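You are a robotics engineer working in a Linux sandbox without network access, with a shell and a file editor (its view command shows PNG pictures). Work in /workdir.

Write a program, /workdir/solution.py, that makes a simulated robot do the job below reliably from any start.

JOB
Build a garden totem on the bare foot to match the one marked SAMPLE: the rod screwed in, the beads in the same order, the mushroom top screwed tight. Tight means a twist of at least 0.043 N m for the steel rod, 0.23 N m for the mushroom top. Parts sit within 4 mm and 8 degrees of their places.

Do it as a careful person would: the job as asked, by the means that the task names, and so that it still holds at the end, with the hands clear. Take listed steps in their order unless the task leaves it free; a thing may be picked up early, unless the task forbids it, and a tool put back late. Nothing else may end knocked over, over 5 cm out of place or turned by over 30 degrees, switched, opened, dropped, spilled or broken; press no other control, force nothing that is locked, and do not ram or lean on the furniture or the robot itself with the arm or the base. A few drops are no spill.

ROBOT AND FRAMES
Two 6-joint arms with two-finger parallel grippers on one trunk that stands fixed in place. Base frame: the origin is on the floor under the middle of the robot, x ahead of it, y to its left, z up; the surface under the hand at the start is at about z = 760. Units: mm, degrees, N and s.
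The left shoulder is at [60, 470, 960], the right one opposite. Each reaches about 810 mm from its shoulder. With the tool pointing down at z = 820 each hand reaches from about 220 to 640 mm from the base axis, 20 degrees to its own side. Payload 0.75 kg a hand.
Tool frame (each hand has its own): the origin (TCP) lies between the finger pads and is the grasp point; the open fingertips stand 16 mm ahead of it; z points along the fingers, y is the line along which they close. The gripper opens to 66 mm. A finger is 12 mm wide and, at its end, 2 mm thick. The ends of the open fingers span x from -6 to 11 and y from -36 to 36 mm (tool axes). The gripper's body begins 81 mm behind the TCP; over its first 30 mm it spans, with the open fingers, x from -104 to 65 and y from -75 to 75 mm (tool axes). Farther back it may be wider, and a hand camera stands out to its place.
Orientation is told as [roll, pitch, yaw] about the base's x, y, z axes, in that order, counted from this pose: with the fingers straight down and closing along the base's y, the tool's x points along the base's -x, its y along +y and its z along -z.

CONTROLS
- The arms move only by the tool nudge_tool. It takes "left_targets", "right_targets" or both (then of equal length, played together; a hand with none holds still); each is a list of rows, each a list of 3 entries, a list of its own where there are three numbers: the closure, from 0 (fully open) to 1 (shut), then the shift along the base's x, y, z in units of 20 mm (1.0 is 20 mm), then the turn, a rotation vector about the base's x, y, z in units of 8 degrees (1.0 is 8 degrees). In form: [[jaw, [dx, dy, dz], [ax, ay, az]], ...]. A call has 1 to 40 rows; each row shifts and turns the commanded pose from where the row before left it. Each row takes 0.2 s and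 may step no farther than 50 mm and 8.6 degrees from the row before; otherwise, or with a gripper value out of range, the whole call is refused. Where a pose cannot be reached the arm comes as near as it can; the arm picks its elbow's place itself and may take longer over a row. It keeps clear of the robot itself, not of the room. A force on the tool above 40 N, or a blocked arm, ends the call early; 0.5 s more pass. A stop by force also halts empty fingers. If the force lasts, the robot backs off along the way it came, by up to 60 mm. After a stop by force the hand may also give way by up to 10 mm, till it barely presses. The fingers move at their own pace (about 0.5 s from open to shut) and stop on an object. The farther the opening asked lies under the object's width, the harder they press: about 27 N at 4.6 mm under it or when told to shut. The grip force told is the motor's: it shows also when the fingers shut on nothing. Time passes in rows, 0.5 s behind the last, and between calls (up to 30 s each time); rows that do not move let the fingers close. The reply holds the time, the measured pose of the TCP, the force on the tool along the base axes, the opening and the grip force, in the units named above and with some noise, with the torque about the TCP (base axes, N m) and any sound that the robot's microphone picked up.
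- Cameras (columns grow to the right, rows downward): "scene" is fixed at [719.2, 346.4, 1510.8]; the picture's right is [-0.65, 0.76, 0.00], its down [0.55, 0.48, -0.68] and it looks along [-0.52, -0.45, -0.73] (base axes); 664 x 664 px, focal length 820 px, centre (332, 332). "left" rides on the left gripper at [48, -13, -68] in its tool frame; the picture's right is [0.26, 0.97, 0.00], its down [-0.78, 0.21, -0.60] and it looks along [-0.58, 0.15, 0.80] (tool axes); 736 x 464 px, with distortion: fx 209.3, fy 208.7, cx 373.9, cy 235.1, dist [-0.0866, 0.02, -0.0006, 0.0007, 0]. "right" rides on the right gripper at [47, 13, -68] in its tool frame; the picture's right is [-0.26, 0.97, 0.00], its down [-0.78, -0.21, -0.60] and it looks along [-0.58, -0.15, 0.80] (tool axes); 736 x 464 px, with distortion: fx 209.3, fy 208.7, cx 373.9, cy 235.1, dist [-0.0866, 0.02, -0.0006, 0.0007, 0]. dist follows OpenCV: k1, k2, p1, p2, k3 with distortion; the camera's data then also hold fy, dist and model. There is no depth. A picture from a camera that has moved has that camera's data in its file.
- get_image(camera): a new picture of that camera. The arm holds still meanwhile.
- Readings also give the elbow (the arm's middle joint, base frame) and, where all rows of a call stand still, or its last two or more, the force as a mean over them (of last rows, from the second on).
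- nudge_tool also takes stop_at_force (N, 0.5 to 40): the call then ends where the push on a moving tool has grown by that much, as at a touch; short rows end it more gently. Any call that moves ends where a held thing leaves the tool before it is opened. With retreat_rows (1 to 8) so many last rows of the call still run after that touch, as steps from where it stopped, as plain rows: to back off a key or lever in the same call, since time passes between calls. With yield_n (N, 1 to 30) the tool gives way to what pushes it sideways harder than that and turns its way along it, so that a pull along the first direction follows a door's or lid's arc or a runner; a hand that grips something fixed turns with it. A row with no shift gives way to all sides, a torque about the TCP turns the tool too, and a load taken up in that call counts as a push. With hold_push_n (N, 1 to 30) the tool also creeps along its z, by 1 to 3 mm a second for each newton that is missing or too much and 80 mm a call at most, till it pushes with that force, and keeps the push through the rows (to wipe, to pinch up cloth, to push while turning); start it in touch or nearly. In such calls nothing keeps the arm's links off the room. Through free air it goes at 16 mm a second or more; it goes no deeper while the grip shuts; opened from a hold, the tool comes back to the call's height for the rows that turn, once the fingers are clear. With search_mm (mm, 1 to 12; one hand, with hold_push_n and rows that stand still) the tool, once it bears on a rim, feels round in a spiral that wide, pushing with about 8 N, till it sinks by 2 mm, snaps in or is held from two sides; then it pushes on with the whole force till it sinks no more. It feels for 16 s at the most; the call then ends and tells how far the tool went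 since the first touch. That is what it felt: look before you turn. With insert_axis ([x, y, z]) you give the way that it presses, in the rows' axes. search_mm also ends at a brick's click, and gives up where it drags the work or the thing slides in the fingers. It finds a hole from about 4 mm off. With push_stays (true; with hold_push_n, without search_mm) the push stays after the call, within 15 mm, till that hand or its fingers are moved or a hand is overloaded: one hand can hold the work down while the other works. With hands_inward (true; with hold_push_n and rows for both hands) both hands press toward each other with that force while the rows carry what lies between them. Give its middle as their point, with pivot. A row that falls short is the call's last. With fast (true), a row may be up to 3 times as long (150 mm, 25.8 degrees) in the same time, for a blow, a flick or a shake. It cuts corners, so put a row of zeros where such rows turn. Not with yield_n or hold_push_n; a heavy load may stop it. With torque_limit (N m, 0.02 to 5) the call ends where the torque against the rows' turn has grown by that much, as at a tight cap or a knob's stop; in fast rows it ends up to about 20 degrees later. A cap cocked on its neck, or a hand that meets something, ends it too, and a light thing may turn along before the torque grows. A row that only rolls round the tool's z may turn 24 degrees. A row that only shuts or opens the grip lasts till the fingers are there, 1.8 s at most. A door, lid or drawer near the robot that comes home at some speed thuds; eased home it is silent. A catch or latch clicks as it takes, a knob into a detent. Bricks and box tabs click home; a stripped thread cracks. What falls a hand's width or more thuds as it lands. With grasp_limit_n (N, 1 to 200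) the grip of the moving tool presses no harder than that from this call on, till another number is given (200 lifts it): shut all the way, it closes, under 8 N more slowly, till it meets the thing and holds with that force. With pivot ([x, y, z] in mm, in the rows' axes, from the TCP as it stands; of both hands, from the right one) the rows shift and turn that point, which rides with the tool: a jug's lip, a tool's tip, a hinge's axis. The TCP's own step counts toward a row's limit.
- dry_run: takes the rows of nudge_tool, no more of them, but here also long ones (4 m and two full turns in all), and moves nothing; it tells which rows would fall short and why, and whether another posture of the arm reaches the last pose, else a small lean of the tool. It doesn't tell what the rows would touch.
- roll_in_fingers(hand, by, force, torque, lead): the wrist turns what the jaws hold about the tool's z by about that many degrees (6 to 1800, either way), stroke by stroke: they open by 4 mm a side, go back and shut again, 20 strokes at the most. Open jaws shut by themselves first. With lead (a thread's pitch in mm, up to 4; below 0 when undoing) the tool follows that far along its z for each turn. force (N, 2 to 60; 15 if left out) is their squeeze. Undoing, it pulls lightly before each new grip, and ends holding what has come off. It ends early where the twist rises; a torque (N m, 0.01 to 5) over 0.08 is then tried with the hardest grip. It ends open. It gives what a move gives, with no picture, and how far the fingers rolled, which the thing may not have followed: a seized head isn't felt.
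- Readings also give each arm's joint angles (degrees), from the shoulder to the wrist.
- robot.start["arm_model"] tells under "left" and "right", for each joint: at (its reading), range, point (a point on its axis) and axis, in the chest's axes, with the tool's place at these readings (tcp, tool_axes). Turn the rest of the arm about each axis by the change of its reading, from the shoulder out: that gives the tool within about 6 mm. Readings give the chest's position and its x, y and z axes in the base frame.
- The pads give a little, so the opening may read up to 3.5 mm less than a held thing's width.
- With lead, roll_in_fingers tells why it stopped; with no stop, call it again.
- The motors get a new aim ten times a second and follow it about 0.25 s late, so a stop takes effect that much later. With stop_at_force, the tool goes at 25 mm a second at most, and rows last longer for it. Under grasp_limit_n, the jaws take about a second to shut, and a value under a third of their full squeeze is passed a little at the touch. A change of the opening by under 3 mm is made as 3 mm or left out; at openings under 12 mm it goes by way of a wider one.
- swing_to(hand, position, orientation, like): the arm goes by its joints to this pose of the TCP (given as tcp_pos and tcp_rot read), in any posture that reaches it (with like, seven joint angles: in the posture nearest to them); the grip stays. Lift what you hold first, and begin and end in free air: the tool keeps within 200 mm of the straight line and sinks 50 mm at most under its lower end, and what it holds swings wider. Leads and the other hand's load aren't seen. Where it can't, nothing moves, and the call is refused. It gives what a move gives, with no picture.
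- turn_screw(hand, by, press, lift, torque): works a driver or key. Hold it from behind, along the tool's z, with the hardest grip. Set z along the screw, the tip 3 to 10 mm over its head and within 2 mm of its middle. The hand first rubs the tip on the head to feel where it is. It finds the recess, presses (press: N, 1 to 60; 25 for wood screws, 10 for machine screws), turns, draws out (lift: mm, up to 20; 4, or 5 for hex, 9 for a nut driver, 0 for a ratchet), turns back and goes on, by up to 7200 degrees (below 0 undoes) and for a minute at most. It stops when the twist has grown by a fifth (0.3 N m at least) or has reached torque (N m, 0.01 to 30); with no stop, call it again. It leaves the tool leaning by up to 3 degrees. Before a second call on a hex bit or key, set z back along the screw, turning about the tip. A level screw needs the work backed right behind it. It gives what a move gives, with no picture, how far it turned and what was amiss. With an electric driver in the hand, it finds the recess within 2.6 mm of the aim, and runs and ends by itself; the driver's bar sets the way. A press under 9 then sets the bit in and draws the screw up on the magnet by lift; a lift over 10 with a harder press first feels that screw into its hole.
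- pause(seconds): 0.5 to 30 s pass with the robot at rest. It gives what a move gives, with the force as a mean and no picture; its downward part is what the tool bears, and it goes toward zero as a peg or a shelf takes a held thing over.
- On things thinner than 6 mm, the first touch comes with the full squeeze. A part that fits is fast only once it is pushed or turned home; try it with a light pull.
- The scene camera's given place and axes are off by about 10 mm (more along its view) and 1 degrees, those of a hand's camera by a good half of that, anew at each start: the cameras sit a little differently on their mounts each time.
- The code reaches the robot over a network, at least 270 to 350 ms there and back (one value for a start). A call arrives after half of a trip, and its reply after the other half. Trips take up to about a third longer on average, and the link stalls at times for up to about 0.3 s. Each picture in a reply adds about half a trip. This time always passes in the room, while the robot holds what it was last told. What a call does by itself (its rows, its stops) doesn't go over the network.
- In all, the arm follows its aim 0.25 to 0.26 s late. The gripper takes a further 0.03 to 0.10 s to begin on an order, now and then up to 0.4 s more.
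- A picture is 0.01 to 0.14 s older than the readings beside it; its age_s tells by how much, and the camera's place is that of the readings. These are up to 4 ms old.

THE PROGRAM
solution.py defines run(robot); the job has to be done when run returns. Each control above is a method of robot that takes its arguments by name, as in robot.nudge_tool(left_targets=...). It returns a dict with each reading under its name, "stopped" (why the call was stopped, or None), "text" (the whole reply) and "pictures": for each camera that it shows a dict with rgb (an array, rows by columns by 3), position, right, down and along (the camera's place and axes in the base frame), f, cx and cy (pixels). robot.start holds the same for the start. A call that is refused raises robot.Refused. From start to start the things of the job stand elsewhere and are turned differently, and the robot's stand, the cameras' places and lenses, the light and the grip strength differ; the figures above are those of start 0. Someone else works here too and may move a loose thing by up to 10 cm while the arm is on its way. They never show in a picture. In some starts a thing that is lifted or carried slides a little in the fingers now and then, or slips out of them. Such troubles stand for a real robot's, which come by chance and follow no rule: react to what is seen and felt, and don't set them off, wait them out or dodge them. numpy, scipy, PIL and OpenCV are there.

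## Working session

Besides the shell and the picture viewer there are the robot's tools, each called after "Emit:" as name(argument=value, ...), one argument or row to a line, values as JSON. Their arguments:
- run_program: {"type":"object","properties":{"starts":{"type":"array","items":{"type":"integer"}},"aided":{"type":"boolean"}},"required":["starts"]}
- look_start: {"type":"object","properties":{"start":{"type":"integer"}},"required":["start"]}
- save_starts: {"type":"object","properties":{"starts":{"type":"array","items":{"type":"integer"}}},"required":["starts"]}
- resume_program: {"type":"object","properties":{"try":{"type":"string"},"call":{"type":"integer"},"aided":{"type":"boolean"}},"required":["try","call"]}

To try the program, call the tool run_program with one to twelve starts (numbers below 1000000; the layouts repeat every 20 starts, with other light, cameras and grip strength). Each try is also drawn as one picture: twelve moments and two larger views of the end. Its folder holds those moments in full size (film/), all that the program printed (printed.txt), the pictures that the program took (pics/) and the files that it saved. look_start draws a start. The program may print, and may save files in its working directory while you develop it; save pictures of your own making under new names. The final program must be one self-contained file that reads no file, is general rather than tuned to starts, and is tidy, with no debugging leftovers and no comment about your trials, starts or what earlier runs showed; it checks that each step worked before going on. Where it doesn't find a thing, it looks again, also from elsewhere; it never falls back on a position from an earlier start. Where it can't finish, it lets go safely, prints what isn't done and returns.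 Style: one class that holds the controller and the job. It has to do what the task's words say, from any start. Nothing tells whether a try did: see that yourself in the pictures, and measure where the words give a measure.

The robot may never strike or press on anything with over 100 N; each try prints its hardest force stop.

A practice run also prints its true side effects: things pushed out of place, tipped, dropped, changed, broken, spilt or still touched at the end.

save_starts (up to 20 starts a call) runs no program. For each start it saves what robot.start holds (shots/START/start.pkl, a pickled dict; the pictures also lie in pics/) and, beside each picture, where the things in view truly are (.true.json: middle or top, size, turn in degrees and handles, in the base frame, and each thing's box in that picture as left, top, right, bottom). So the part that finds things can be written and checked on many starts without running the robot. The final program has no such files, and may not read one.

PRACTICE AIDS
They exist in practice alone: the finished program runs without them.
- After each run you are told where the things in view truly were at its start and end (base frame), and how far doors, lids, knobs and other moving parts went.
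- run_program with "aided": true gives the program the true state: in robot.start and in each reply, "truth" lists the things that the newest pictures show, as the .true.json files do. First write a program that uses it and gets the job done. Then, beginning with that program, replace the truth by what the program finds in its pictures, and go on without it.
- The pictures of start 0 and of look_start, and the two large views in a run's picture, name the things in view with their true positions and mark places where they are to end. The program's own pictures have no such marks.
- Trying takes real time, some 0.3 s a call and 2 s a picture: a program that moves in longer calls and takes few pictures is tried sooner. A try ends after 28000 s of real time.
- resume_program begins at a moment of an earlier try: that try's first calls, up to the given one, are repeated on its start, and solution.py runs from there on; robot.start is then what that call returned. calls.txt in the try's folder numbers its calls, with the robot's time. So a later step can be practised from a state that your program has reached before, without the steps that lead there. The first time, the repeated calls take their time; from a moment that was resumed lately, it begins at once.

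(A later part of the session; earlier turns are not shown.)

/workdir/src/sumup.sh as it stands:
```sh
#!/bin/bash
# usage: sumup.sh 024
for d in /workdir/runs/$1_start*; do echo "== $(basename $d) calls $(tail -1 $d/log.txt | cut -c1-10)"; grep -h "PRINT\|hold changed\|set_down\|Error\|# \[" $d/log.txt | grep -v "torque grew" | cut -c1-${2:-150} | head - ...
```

Emit:
run_program(
  starts=[50,19,62,64,65,67,69,71,73,74,75,76],
  aided=true,
)

```text
start 50: the program ran to its end; ended at 793 s after 448 calls; force stops 0; side effects: none; picture: runs/029_start50/film.png
truly, at the start (base frame, mm): blue bead middle [306.0, -134.0, 785.0], turned 2.0 degrees; yellow bead middle [425.0, 201.0, 773.0], turned 107.0 degrees; green bead middle [470.0, -150.0, 788.0], turned -137.0 degrees; pink bead middle [267.0, 134.0, 773.0], turned 167.0 degrees; purple bead middle [416.0, 123.0, 783.0], turned -10.0 degrees; steel rod middle [415.0, -135.0, 842.0], turned -90.0 degrees; mushroom top middle [298.0, -27.0, 790.0], turned -89.0 degrees; bare totem foot middle [425.0, -50.0, 785.0], turned -90.0 degrees; totem board middle [395.0, -50.0, 780.0], turned -90.0 degrees; sample totem middle [457.0, -235.0, 866.0], turned -90.0 degrees; phone middle [659.0, 183.0, 765.0], turned -126.0 degrees
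truly, at the end (base frame, mm): blue bead middle [426.0, -50.0, 815.0], turned 19.0 degrees; yellow bead middle [426.0, -50.0, 838.0], turned -37.0 degrees; green bead middle [425.0, -51.0, 863.0], turned -55.0 degrees; pink bead middle [426.0, -50.0, 889.0], turned -47.0 degrees; purple bead middle [425.0, -50.0, 909.0], turned -18.0 degrees; mushroom top middle [425.0, -50.0, 942.0], turned -156.0 degrees; sample totem middle [457.0, -235.0, 866.0], turned -90.0 degrees
truly, parts that move: phone side button slides from 0 (shut) to 1 (open) mm: -0 at the start, -0 to -0 on the way, -0 at the end

start 19: the program ran to its end; ended at 1244 s after 593 calls; force stops 0; side effects: none; picture: runs/029_start19/film.png
truly, at the start (base frame, mm): blue bead middle [614.0, -295.0, 782.0], turned -63.0 degrees; yellow bead middle [544.0, -25.0, 778.0], turned -71.0 degrees; green bead middle [528.0, -163.0, 788.0], turned -105.0 degrees; pink bead middle [333.0, 26.0, 768.0], turned -122.0 degrees; purple bead middle [443.0, -141.0, 773.0], turned -92.0 degrees; steel rod middle [672.0, -156.0, 842.0], turned -45.0 degrees; mushroom top middle [480.0, 77.0, 790.0], turned 172.0 degrees; totem board middle [598.0, -110.0, 780.0], turned -45.0 degrees; bare totem foot middle [619.0, -88.0, 785.0], turned -45.0 degrees; phone middle [619.0, 242.0, 765.0], turned -81.0 degrees; sample totem middle [772.0, -197.0, 866.0], turned -45.0 degrees
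truly, at the end (base frame, mm): blue bead middle [622.0, -87.0, 815.0], turned 46.0 degrees; yellow bead middle [623.0, -87.0, 838.0], turned -68.0 degrees; green bead middle [623.0, -86.0, 863.0], turned -175.0 degrees; pink bead middle [622.0, -86.0, 889.0], turned 141.0 degrees; purple bead middle [623.0, -87.0, 909.0], turned -114.0 degrees; steel rod middle [622.0, -87.0, 862.0], turned -37.0 degrees; mushroom top middle [622.0, -87.0, 942.0], turned 68.0 degrees

start 62: the program ran to its end; ended at 656 s after 379 calls; force stops 0; side effects: none; picture: runs/029_start62/film.png
truly, at the start (base frame, mm): blue bead middle [262.0, 85.0, 785.0], turned 23.0 degrees; yellow bead middle [254.0, 208.0, 778.0], turned 34.0 degrees; green bead middle [256.0, -92.0, 788.0], turned -90.0 degrees; pink bead middle [348.0, 326.0, 778.0], turned 165.0 degrees; purple bead middle [413.0, 9.0, 783.0], turned -170.0 degrees; steel rod middle [365.0, 15.0, 842.0], turned -90.0 degrees; mushroom top middle [453.0, 183.0, 790.0], turned 75.0 degrees; sample totem middle [407.0, -85.0, 866.0], turned -90.0 degrees; bare totem foot middle [375.0, 100.0, 785.0], turned -90.0 degrees; totem board middle [345.0, 100.0, 780.0], turned -90.0 degrees; painted plate middle [649.0, 33.0, 771.0], turned -90.0 degrees; phone middle [609.0, 333.0, 765.0], turned -126.0 degrees; braided cord middle [633.0, -310.0, 766.0]
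truly, at the end (base frame, mm): blue bead middle [375.0, 99.0, 815.0], turned 33.0 degrees; yellow bead middle [376.0, 99.0, 838.0], turned 40.0 degrees; green bead middle [375.0, 99.0, 863.0], turned -68.0 degrees; pink bead middle [376.0, 99.0, 889.0], turned 141.0 degrees; purple bead middle [376.0, 100.0, 909.0], turned 172.0 degrees; mushroom top middle [375.0, 100.0, 942.0], turned -53.0 degrees; dusty tile middle [555.0, -550.0, 763.0], turned -104.0 degrees

start 64: the program ran to its end; ended at 882 s after 458 calls; force stops 0; side effects: none; picture: runs/029_start64/film.png
truly, at the start (base frame, mm): blue bead middle [380.0, -115.0, 785.0], turned -90.0 degrees; yellow bead middle [547.0, 184.0, 778.0], turned -47.0 degrees; green bead middle [317.0, 58.0, 780.0], turned 138.0 degrees; pink bead middle [384.0, 275.0, 768.0], turned -115.0 degrees; purple bead middle [374.0, -44.0, 783.0], turned 72.0 degrees; steel rod middle [465.0, -85.0, 842.0], turned -90.0 degrees; mushroom top middle [396.0, 98.0, 790.0], turned -19.0 degrees; bare totem foot middle [475.0, 0.0, 785.0], turned -90.0 degrees; totem board middle [445.0, 0.0, 780.0], turned -90.0 degrees; sample totem middle [507.0, -185.0, 866.0], turned -90.0 degrees
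truly, at the end (base frame, mm): blue bead middle [477.0, 0.0, 815.0], turned -71.0 degrees; yellow bead middle [476.0, 1.0, 838.0], turned -65.0 degrees; green bead middle [476.0, 1.0, 863.0], turned 94.0 degrees; pink bead middle [476.0, 1.0, 889.0], turned -58.0 degrees; purple bead middle [477.0, 1.0, 909.0], turned 74.0 degrees; mushroom top middle [476.0, 1.0, 942.0], turned -126.0 degrees

start 65: the program ran to its end; ended at 943 s after 449 calls; force stops 0; side effects: none; picture: runs/029_start65/film.png
truly, at the start (base frame, mm): blue bead middle [314.0, -138.0, 780.0], turned -167.0 degrees; yellow bead middle [549.0, 191.0, 778.0], turned -170.0 degrees; green bead middle [420.0, -188.0, 788.0], turned -76.0 degrees; pink bead middle [417.0, 248.0, 774.0], turned -22.0 degrees; purple bead middle [346.0, 105.0, 783.0], turned 134.0 degrees; steel rod middle [465.0, -85.0, 842.0], turned -90.0 degrees; mushroom top middle [365.0, -43.0, 790.0], turned -147.0 degrees; sample totem middle [507.0, -185.0, 866.0], turned -90.0 degrees; bare totem foot middle [475.0, 0.0, 785.0], turned -90.0 degrees; totem board middle [445.0, 0.0, 780.0], turned -90.0 degrees; phone middle [709.0, 233.0, 765.0], turned -126.0 degrees
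truly, at the end (base frame, mm): blue bead middle [477.0, -1.0, 815.0], turned -122.0 degrees; yellow bead middle [477.0, 0.0, 838.0], turned 173.0 degrees; green bead middle [477.0, 1.0, 863.0], turned -17.0 degrees; pink bead middle [477.0, 0.0, 889.0], turned -124.0 degrees; purple bead middle [476.0, 0.0, 909.0], turned 119.0 degrees; mushroom top middle [476.0, 0.0, 942.0], turned 143.0 degrees

start 67: the program ran to its end; ended at 892 s after 442 calls; force stops 0; side effects: none; picture: runs/029_start67/film.png
truly, at the start (base frame, mm): blue bead middle [402.0, -65.0, 785.0], turned -94.0 degrees; yellow bead middle [555.0, 155.0, 778.0], turned -90.0 degrees; green bead middle [416.0, 46.0, 788.0], turned -88.0 degrees; pink bead middle [550.0, 341.0, 768.0], turned 26.0 degrees; purple bead middle [399.0, 156.0, 783.0], turned -176.0 degrees; steel rod middle [515.0, -35.0, 842.0], turned -90.0 degrees; mushroom top middle [475.0, 146.0, 790.0], turned -84.0 degrees; sample totem middle [557.0, -135.0, 866.0], turned -90.0 degrees; totem board middle [495.0, 50.0, 780.0], turned -90.0 degrees; bare totem foot middle [525.0, 50.0, 785.0], turned -90.0 degrees
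truly, at the end (base frame, mm): blue bead middle [525.0, 50.0, 815.0], turned -76.0 degrees; yellow bead middle [524.0, 50.0, 838.0], turned -116.0 degrees; green bead middle [525.0, 50.0, 863.0], turned -81.0 degrees; pink bead middle [525.0, 49.0, 889.0], turned 26.0 degrees; purple bead middle [526.0, 51.0, 909.0], turned 156.0 degrees; mushroom top middle [525.0, 50.0, 942.0], turned 171.0 degrees

start 69: the program ran to its end; ended at 1132 s after 630 calls; force stops 1, the hardest at 40 N; side effects: none; picture: runs/029_start69/film.png
truly, at the start (base frame, mm): blue bead middle [439.0, -23.0, 785.0], turned -19.0 degrees; yellow bead middle [375.0, 160.0, 775.0], turned -100.0 degrees; green bead middle [468.0, -123.0, 788.0], turned 126.0 degrees; pink bead middle [507.0, 176.0, 778.0], turned -101.0 degrees; purple bead middle [362.0, -134.0, 773.0], turned 143.0 degrees; steel rod middle [515.0, -35.0, 842.0], turned -90.0 degrees; mushroom top middle [439.0, 70.0, 790.0], turned 1.0 degrees; sample totem middle [557.0, -135.0, 866.0], turned -90.0 degrees; totem board middle [495.0, 50.0, 780.0], turned -90.0 degrees; bare totem foot middle [525.0, 50.0, 785.0], turned -90.0 degrees
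truly, at the end (base frame, mm): blue bead middle [527.0, 51.0, 815.0], turned -51.0 degrees; yellow bead middle [526.0, 50.0, 838.0], turned 1.0 degrees; green bead middle [527.0, 50.0, 863.0], turned 139.0 degrees; pink bead middle [527.0, 51.0, 889.0], turned -108.0 degrees; purple bead middle [528.0, 50.0, 909.0], turned -164.0 degrees; mushroom top middle [527.0, 50.0, 942.0], turned -138.0 degrees
78 Trouble: stopped in row 1 (left hand): the force on the tool passed its limit at 40 N (the readings are from after the stop); the commanded pose is now the measured one
301 Trouble: the yellow bead doesn't go in

start 71: the program ran to its end; ended at 989 s after 501 calls; force stops 0; side effects: none; picture: runs/029_start71/film.png
truly, at the start (base frame, mm): blue bead middle [376.0, -123.0, 783.0], turned 149.0 degrees; yellow bead middle [515.0, 275.0, 768.0], turned 118.0 degrees; green bead middle [408.0, -205.0, 788.0], turned -90.0 degrees; pink bead middle [436.0, 148.0, 778.0], turned 105.0 degrees; purple bead middle [439.0, 23.0, 783.0], turned 107.0 degrees; steel rod middle [515.0, -85.0, 842.0], turned -90.0 degrees; mushroom top middle [540.0, 128.0, 790.0], turned -49.0 degrees; sample totem middle [557.0, -185.0, 866.0], turned -90.0 degrees; totem board middle [495.0, 0.0, 780.0], turned -90.0 degrees; bare totem foot middle [525.0, 0.0, 785.0], turned -90.0 degrees
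truly, at the end (base frame, mm): blue bead middle [527.0, 0.0, 815.0], turned -153.0 degrees; yellow bead middle [526.0, 0.0, 838.0], turned -22.0 degrees; green bead middle [527.0, 0.0, 863.0], turned -175.0 degrees; pink bead middle [527.0, 0.0, 889.0], turned -140.0 degrees; purple bead middle [527.0, 1.0, 909.0], turned 67.0 degrees; mushroom top middle [526.0, 0.0, 942.0], turned -138.0 degrees

start 73: the program ran to its end; ended at 1312 s after 689 calls; force stops 0; side effects: none; picture: runs/029_start73/film.png
truly, at the start (base frame, mm): blue bead middle [520.0, -38.0, 785.0], turned 10.0 degrees; yellow bead middle [451.0, 124.0, 768.0], turned 1.0 degrees; green bead middle [511.0, -130.0, 788.0], turned 46.0 degrees; pink bead middle [417.0, -93.0, 776.0], turned 41.0 degrees; purple bead middle [584.0, -288.0, 773.0], turned 37.0 degrees; steel rod middle [672.0, -156.0, 842.0], turned -45.0 degrees; mushroom top middle [346.0, 50.0, 780.0], turned -104.0 degrees; bare totem foot middle [619.0, -88.0, 785.0], turned -45.0 degrees; phone middle [619.0, 242.0, 765.0], turned -81.0 degrees; totem board middle [598.0, -110.0, 780.0], turned -45.0 degrees
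truly, at the end (base frame, mm): blue bead middle [619.0, -87.0, 815.0], turned 47.0 degrees; yellow bead middle [620.0, -88.0, 838.0], turned -98.0 degrees; green bead middle [619.0, -88.0, 863.0], turned 111.0 degrees; pink bead middle [619.0, -88.0, 889.0], turned 171.0 degrees; purple bead middle [619.0, -87.0, 909.0], turned 20.0 degrees; steel rod middle [619.0, -87.0, 862.0], turned -37.0 degrees; mushroom top middle [619.0, -87.0, 942.0], turned 171.0 degrees

start 74: the program ran to its end; ended at 929 s after 481 calls; force stops 0; side effects: none; picture: runs/029_start74/film.png
truly, at the start (base frame, mm): blue bead middle [372.0, -32.0, 781.0], turned 61.0 degrees; yellow bead middle [373.0, 318.0, 768.0], turned -120.0 degrees; green bead middle [463.0, -209.0, 778.0], turned 92.0 degrees; pink bead middle [437.0, 138.0, 778.0], turned -8.0 degrees; purple bead middle [404.0, -162.0, 783.0], turned 52.0 degrees; steel rod middle [515.0, -35.0, 842.0], turned -90.0 degrees; mushroom top middle [530.0, 200.0, 790.0], turned 168.0 degrees; totem board middle [495.0, 50.0, 780.0], turned -90.0 degrees; bare totem foot middle [525.0, 50.0, 785.0], turned -90.0 degrees; sample totem middle [557.0, -135.0, 866.0], turned -90.0 degrees
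truly, at the end (base frame, mm): blue bead middle [526.0, 51.0, 815.0], turned 169.0 degrees; yellow bead middle [527.0, 50.0, 838.0], turned 98.0 degrees; green bead middle [526.0, 50.0, 863.0], turned 11.0 degrees; pink bead middle [526.0, 50.0, 889.0], turned 21.0 degrees; purple bead middle [527.0, 50.0, 909.0], turned 69.0 degrees; mushroom top middle [526.0, 51.0, 942.0], turned -173.0 degrees
220 Trouble: stopped in row 5 (left hand): the held thing left the tool; the commanded pose is now the measured one
364 Trouble: stopped in row 5 (left hand): the held thing left the tool; the commanded pose is now the measured one

start 75: the program ran to its end; ended at 683 s after 372 calls; force stops 0; side effects: none; picture: runs/029_start75/film.png
truly, at the start (base frame, mm): blue bead middle [270.0, -115.0, 781.0], turned 17.0 degrees; yellow bead middle [418.0, 150.0, 778.0], turned 135.0 degrees; green bead middle [477.0, -33.0, 788.0], turned -153.0 degrees; pink bead middle [465.0, 260.0, 778.0], turned 30.0 degrees; purple bead middle [498.0, 128.0, 783.0], turned 85.0 degrees; steel rod middle [415.0, -35.0, 842.0], turned -90.0 degrees; mushroom top middle [309.0, 10.0, 790.0], turned -51.0 degrees; bare totem foot middle [425.0, 50.0, 785.0], turned -90.0 degrees; totem board middle [395.0, 50.0, 780.0], turned -90.0 degrees; sample totem middle [457.0, -135.0, 866.0], turned -90.0 degrees; phone middle [659.0, 283.0, 765.0], turned -126.0 degrees; painted plate middle [699.0, -17.0, 771.0], turned -90.0 degrees
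truly, at the end (base frame, mm): blue bead middle [424.0, 50.0, 815.0], turned 99.0 degrees; yellow bead middle [425.0, 49.0, 838.0], turned 142.0 degrees; green bead middle [424.0, 50.0, 863.0], turned -179.0 degrees; pink bead middle [424.0, 49.0, 889.0], turned 12.0 degrees; purple bead middle [424.0, 50.0, 909.0], turned 137.0 degrees; mushroom top middle [425.0, 50.0, 942.0], turned -97.0 degrees

start 76: the program ran to its end; ended at 956 s after 483 calls; force stops 0; side effects: none; picture: runs/029_start76/film.png
truly, at the start (base frame, mm): blue bead middle [392.0, -211.0, 775.0], turned 66.0 degrees; yellow bead middle [591.0, -32.0, 778.0], turned -83.0 degrees; green bead middle [401.0, -43.0, 788.0], turned -156.0 degrees; pink bead middle [432.0, 75.0, 778.0], turned 106.0 degrees; purple bead middle [353.0, 85.0, 773.0], turned 170.0 degrees; steel rod middle [515.0, -35.0, 842.0], turned -90.0 degrees; mushroom top middle [542.0, 201.0, 790.0], turned 13.0 degrees; totem board middle [495.0, 50.0, 780.0], turned -90.0 degrees; bare totem foot middle [525.0, 50.0, 785.0], turned -90.0 degrees; sample totem middle [557.0, -135.0, 866.0], turned -90.0 degrees
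truly, at the end (base frame, mm): blue bead middle [527.0, 50.0, 815.0], turned -146.0 degrees; yellow bead middle [527.0, 50.0, 838.0], turned -36.0 degrees; green bead middle [527.0, 50.0, 863.0], turned -143.0 degrees; pink bead middle [527.0, 50.0, 889.0], turned 103.0 degrees; purple bead middle [527.0, 51.0, 909.0], turned 126.0 degrees; mushroom top middle [526.0, 50.0, 942.0], turned -79.0 degrees
```

```bash
cd /workdir/src && ./sumup.sh 029 170 10; for d in ../runs/029_start*; do echo -n "$(basename $d) "; grep -h "END" $d/log.txt | grep -o "('mushroom.*" | cut -c1-200; done
```

```text
== 029_start19 calls  593  1243
== 029_start50 calls  448   793
 207   387      hold changed pose([ 4. -0. 11.] z[-0.42, 0.0, -0.91]) -> pose([ 6.5 -0.  16.6] z[-0.42, 0.0, -0.91] q0.49) est [ -1.1  -0.5 186.2]
== 029_start62 calls  379   656
 144   271    # ['stopped in row 8 (left hand): the held thing left the tool; the commanded pose is now the measured one']
== 029_start64 calls  458   882
== 029_start65 calls  449   943
== 029_start67 calls  442   892
== 029_start69 calls  630  1132
  78   116    # ['stops so far: 1, the hardest at 40 N', 'stopped in row 1 (left hand): the force on the tool passed its limit at 40 N (the readings are from after the st
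  78   116 PRINT Trouble: stopped in row 1 (left hand): the force on the tool passed its limit at 40 N (the readings are from after the stop); the commanded pose is now t
  79   117    # ['stops so far: 1, the hardest at 40 N']
  80   119    # ['stops so far: 1, the hardest at 40 N']
  81   121    # ['stops so far: 1, the hardest at 40 N']
  83   123    # ['stops so far: 1, the hardest at 40 N']
  84   124    # ['stops so far: 1, the hardest at 40 N']
  85   126    # ['stops so far: 1, the hardest at 40 N']
  86   127    # ['stops so far: 1, the hardest at 40 N']
  87   128    # ['stops so far: 1, the hardest at 40 N']
== 029_start71 calls  501   988
== 029_start73 calls  689  1312
 313   639   set_down left -> None 
== 029_start74 calls  481   929
 220   442    # ['stopped in row 5 (left hand): the held thing left the tool; the commanded pose is now the measured one']
 220   442 PRINT Trouble: stopped in row 5 (left hand): the held thing left the tool; the commanded pose is now the measured one
 335   639      hold changed pose([1.3 0.  7.4] z[-0.65, 0.0, -0.76]) -> pose([3.7 0.1 5.7] z[-0.65, 0.03, -0.76] q0.44) est [ -1.1   1.2 197.9]
 364   679    # ['stopped in row 5 (left hand): the held thing left the tool; the commanded pose is now the measured one']
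 364   679 PRINT Trouble: stopped in row 5 (left hand): the held thing left the tool; the commanded pose is now the measured one
== 029_start75 calls  372   683
== 029_start76 calls  483   956
029_start19 ('mushroom top', '[  3.2  -0.7 172. ] t0 y68') ('steel rod', '[ 3.2 -0.7 92. ] t0 y-37')
029_start50 ('mushroom top', '[  0.   0. 172.] t0 y-156') ('steel rod', '[ 0.  0. 92.] t0 y-83')
029_start62 ('mushroom top', '[  0.   0. 172.] t0 y-53') ('steel rod', '[ 0.  0. 92.] t0 y-43')
029_start64 ('mushroom top', '[  1.   1. 172.] t0 y-126') ('steel rod', '[ 1.  1. 92.] t0 y-87')
029_start65 ('mushroom top', '[  1.   0. 172.] t0 y143') ('steel rod', '[ 1.  0. 92.] t0 y-92')
029_start67 ('mushroom top', '[  0.   0. 172.] t0 y171') ('steel rod', '[ 0.  0. 92.] t0 y-83')
029_start69 ('mushroom top', '[  2.   0. 172.] t0 y-138') ('steel rod', '[ 2.  0. 92.] t0 y-86')
029_start71 ('mushroom top', '[  1.   0. 172.] t0 y-138') ('steel rod', '[ 1.  0. 92.] t0 y-71')
029_start73 ('mushroom top', '[  1.1   1.4 172. ] t0 y171') ('steel rod', '[ 1.1  1.4 92. ] t0 y-37')
029_start74 ('mushroom top', '[  1.   1. 172.] t0 y-173') ('steel rod', '[ 1.  1. 92.] t0 y-83')
029_start75 ('mushroom top', '[  0.   0. 172.] t0 y-97') ('steel rod', '[ 0.  0. 92.] t0 y-90')
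029_start76 ('mushroom top', '[  1.   0. 172.] t0 y-79') ('steel rod', '[ 1.  0. 92.] t0 y-87')
```

```bash
cd /workdir/runs; awk '$1>=9 && $1<=135' 029_start69/log.txt | sed 's/ dq .* cpu/ cpu/' | grep -v "  look" | cut -c1-230
```

```text
   9    20   view_spot [  32. -185.   95.] 230 0.70 0 -> view 
   9    20 == STEP add steel rod
   9    20   grasp steel rod left pose pose([-10. -85.  72.] z[0.0, 0.0, 1.0]) true [-10. -85.  72.] t0 y-90 q [-47.5  59.9  41.8   3.   47.    0.2] lean 32 lack 0.0 ease 0.9
  19    39   approach steel rod -> pose([-11.3 -83.5  55. ] z[0.34, -0.41, -0.85]) | true [-10. -85.  72.] t0 y-90
  21    45   pick_up steel rod -> left | true [-10. -85. 178.] t0 y-90
  23    48      held steel rod est [ -0.2   2.2 187.4] t0 true [  0.   2. 188.] t0 y-83 foot [ 0.  0. 15.] t0 y-90 w 6.6
  49    82      sink 3.6/-2 2.4/2 2.7/3 2.3/2 0.2/1 0.8/2 1.5/3 0.7/3 0.3/2 1.1/2 1.9/2 1.3/2 0.8/2 1.6/2 1.4/3 1.3/3 1.5/2 2.0/3 1.4/3 1.3/2 0.9/1 1.2/1 1.0/3 0.0/2 2.0/3 4.0/6
  50    82      held steel rod est [  8.6   9.7 102.2] t0 true [  9.   9. 102.] t0 y-83 foot [ 0.  0. 15.] t0 y-90 w 6.6
  51    84      length felt [0.1 0.  0.1]
  53    86      held steel rod est [  1.7  -0.  106.3] t0 true [  2.   0. 107.] t0 y-83 foot [ 0.  0. 15.] t0 y-90 w 6.6
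  62    98      sink 4.5/-2 1.9/1 2.4/2 3.5/5 5.4/6
  63    98      held steel rod est [  1.6  -0.9 101.5] t0 true [  2.  -1. 102.] t1 y-83 foot [ 0.  0. 15.] t0 y-90 w 6.6
  63    98   touch got 0.5 end [ 2.2 -1.2 29.5] true [  2.  -1. 102.] t1 y-83 foot [ 0.  0. 15.] t0 y-90
  65   100      held steel rod est [  1.9  -2.2 120. ] t0 true [  3.  -2. 121.] t0 y-84 foot [ 0.  0. 15.] t0 y-90 w 6.6
  67   103      held steel rod est [  0.7  -0.7 108.5] t0 true [  2.  -1. 109.] t0 y-84 foot [ 0.  0. 15.] t0 y-90 w 6.6
  76   115      sink 2.9/2 2.4/1 2.2/1 2.5/3 4.5/6
  77   115      held steel rod est [  1.6  -0.6 100.6] t0 true [  2.  -1. 101.] t0 y-83 foot [ 1. -1. 15.] t0 y-90 w 6.6
  77   115   touch got 1.4 end [ 2.1 -0.7 28.6] true [  2.  -1. 101.] t0 y-83 foot [ 1. -1. 15.] t0 y-90
  78   116    # ['stops so far: 1, the hardest at 40 N', 'stopped in row 1 (left hand): the force on the tool passed its limit at 40 N (the readings are from after the stop); the commanded pose is now the measured one']
  78   116 PRINT Trouble: stopped in row 1 (left hand): the force on the tool passed its limit at 40 N (the readings are from after the stop); the commanded pose is now the measured one
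  79   117    # ['stops so far: 1, the hardest at 40 N']
  80   119    # ['stops so far: 1, the hardest at 40 N']
  80   119   recover -> None 
  81   121    # ['stops so far: 1, the hardest at 40 N']
  82   121      held steel rod est [ -0.8   0.4 189.5] t0 true [ -1.   2. 190.] t2 y-86 foot [-1.  1. 15.] t0 y-90 w 6.6
  83   123    # ['stops so far: 1, the hardest at 40 N']
  84   124    # ['stops so far: 1, the hardest at 40 N']
  85   126    # ['stops so far: 1, the hardest at 40 N']
  86   127    # ['stops so far: 1, the hardest at 40 N']
  87   128    # ['stops so far: 1, the hardest at 40 N']
  88   129    # ['stops so far: 1, the hardest at 40 N']
  89   131    # ['stops so far: 1, the hardest at 40 N']
  90   132    # ['stops so far: 1, the hardest at 40 N']
  91   133    # ['stops so far: 1, the hardest at 40 N']
  92   135    # ['stops so far: 1, the hardest at 40 N']
  93   136    # ['stops so far: 1, the hardest at 40 N']
  94   137    # ['stops so far: 1, the hardest at 40 N']
  95   138    # ['stops so far: 1, the hardest at 40 N']
  96   140    # ['stops so far: 1, the hardest at 40 N']
  97   141    # ['stops so far: 1, the hardest at 40 N']
  98   142    # ['stops so far: 1, the hardest at 40 N']
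  99   143    # ['stops so far: 1, the hardest at 40 N']
 100   145    # ['stops so far: 1, the hardest at 40 N']
 101   146    # ['stops so far: 1, the hardest at 40 N']
 102   147    # ['stops so far: 1, the hardest at 40 N']
 103   148    # ['stops so far: 1, the hardest at 40 N']
 104   150    # ['stops so far: 1, the hardest at 40 N']
 105   151    # ['stops so far: 1, the hardest at 40 N']
 106   152    # ['stops so far: 1, the hardest at 40 N']
 107   153    # ['stops so far: 1, the hardest at 40 N']
 108   155    # ['stops so far: 1, the hardest at 40 N']
 108   155      sink -0.2/-4 -2.6/0 0.5/0 -0.2/2 -1.7/-1 -1.1/0 1.2/0 1.0/3 0.6/3 -0.2/3 -0.8/1 -0.6/2 0.7/0 -1.8/0 0.9/3 1.6/2 1.4/3 0.9/2 1.8/2 0.9/2 -0.2/2 0.8/3 1.1/2 1.2/2 2.0/0 3.5/5
 109   155      held steel rod est [  8.4   8.6 101.6] t0 true [  8.  10. 102.] t2 y-87 foot [-1.  1. 15.] t0 y-90 w 6.6
 110   157    # ['stops so far: 1, the hardest at 40 N']
 110   157      length felt [-0.2  0.  -0.3]
 111   158    # ['stops so far: 1, the hardest at 40 N']
 112   158      held steel rod est [ -0.5   0.1 108.2] t0 true [ -1.   2. 109.] t2 y-87 foot [-1.  1. 15.] t0 y-90 w 6.6
 113   160    # ['stops so far: 1, the hardest at 40 N']
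 114   161    # ['stops so far: 1, the hardest at 40 N']
 115   163    # ['stops so far: 1, the hardest at 40 N']
 116   164    # ['stops so far: 1, the hardest at 40 N']
 117   165    # ['stops so far: 1, the hardest at 40 N']
 118   166    # ['stops so far: 1, the hardest at 40 N']
 119   168    # ['stops so far: 1, the hardest at 40 N']
 120   169    # ['stops so far: 1, the hardest at 40 N']
 121   170    # ['stops so far: 1, the hardest at 40 N']
 122   171    # ['stops so far: 1, the hardest at 40 N']
 122   171      sink -0.2/-2 -1.7/2 -0.4/0 1.3/1 2.9/2
 123   171      held steel rod est [-0.5 -0.3 98.9] t0 true [  0.   0. 100.] t0 y-86 foot [ 0. -1. 16.] t0 y-91 w 6.6
 123   171   touch got 3.1 end [-0.  -0.8 26.9] true [  0.   0. 100.] t0 y-86 foot [ 0. -1. 16.] t0 y-91
 124   173    # ['stops so far: 1, the hardest at 40 N']
 125   176    # ['stops so far: 1, the hardest at 40 N']
 125   176   let_go left 206.00 -> None 
 126   176   height_on_totem view steel rod -> 4.14 | true [ 0. -1. 99.] t0 y-87
 126   176 == STEP tighten_rod
 127   178    # ['stops so far: 1, the hardest at 40 N']
 128   181    # ['stops so far: 1, the hardest at 40 N']
 129   181   view_spot [  0.   0. 144.] 150 0.70 0 -> view 
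 129   181   height_on_totem view steel rod -> 4.73 | true [ 0. -1. 99.] t0 y-87
 129   181   spare_thread steel rod -> 4.73 | true [ 0. -1. 99.] t0 y-87
 130   183    # ['stops so far: 1, the hardest at 40 N']
 131   185    # ['stops so far: 1, the hardest at 40 N']
 133   188    # ['stops so far: 1, the hardest at 40 N']
 134   191    # ['stops so far: 1, the hardest at 40 N']
```

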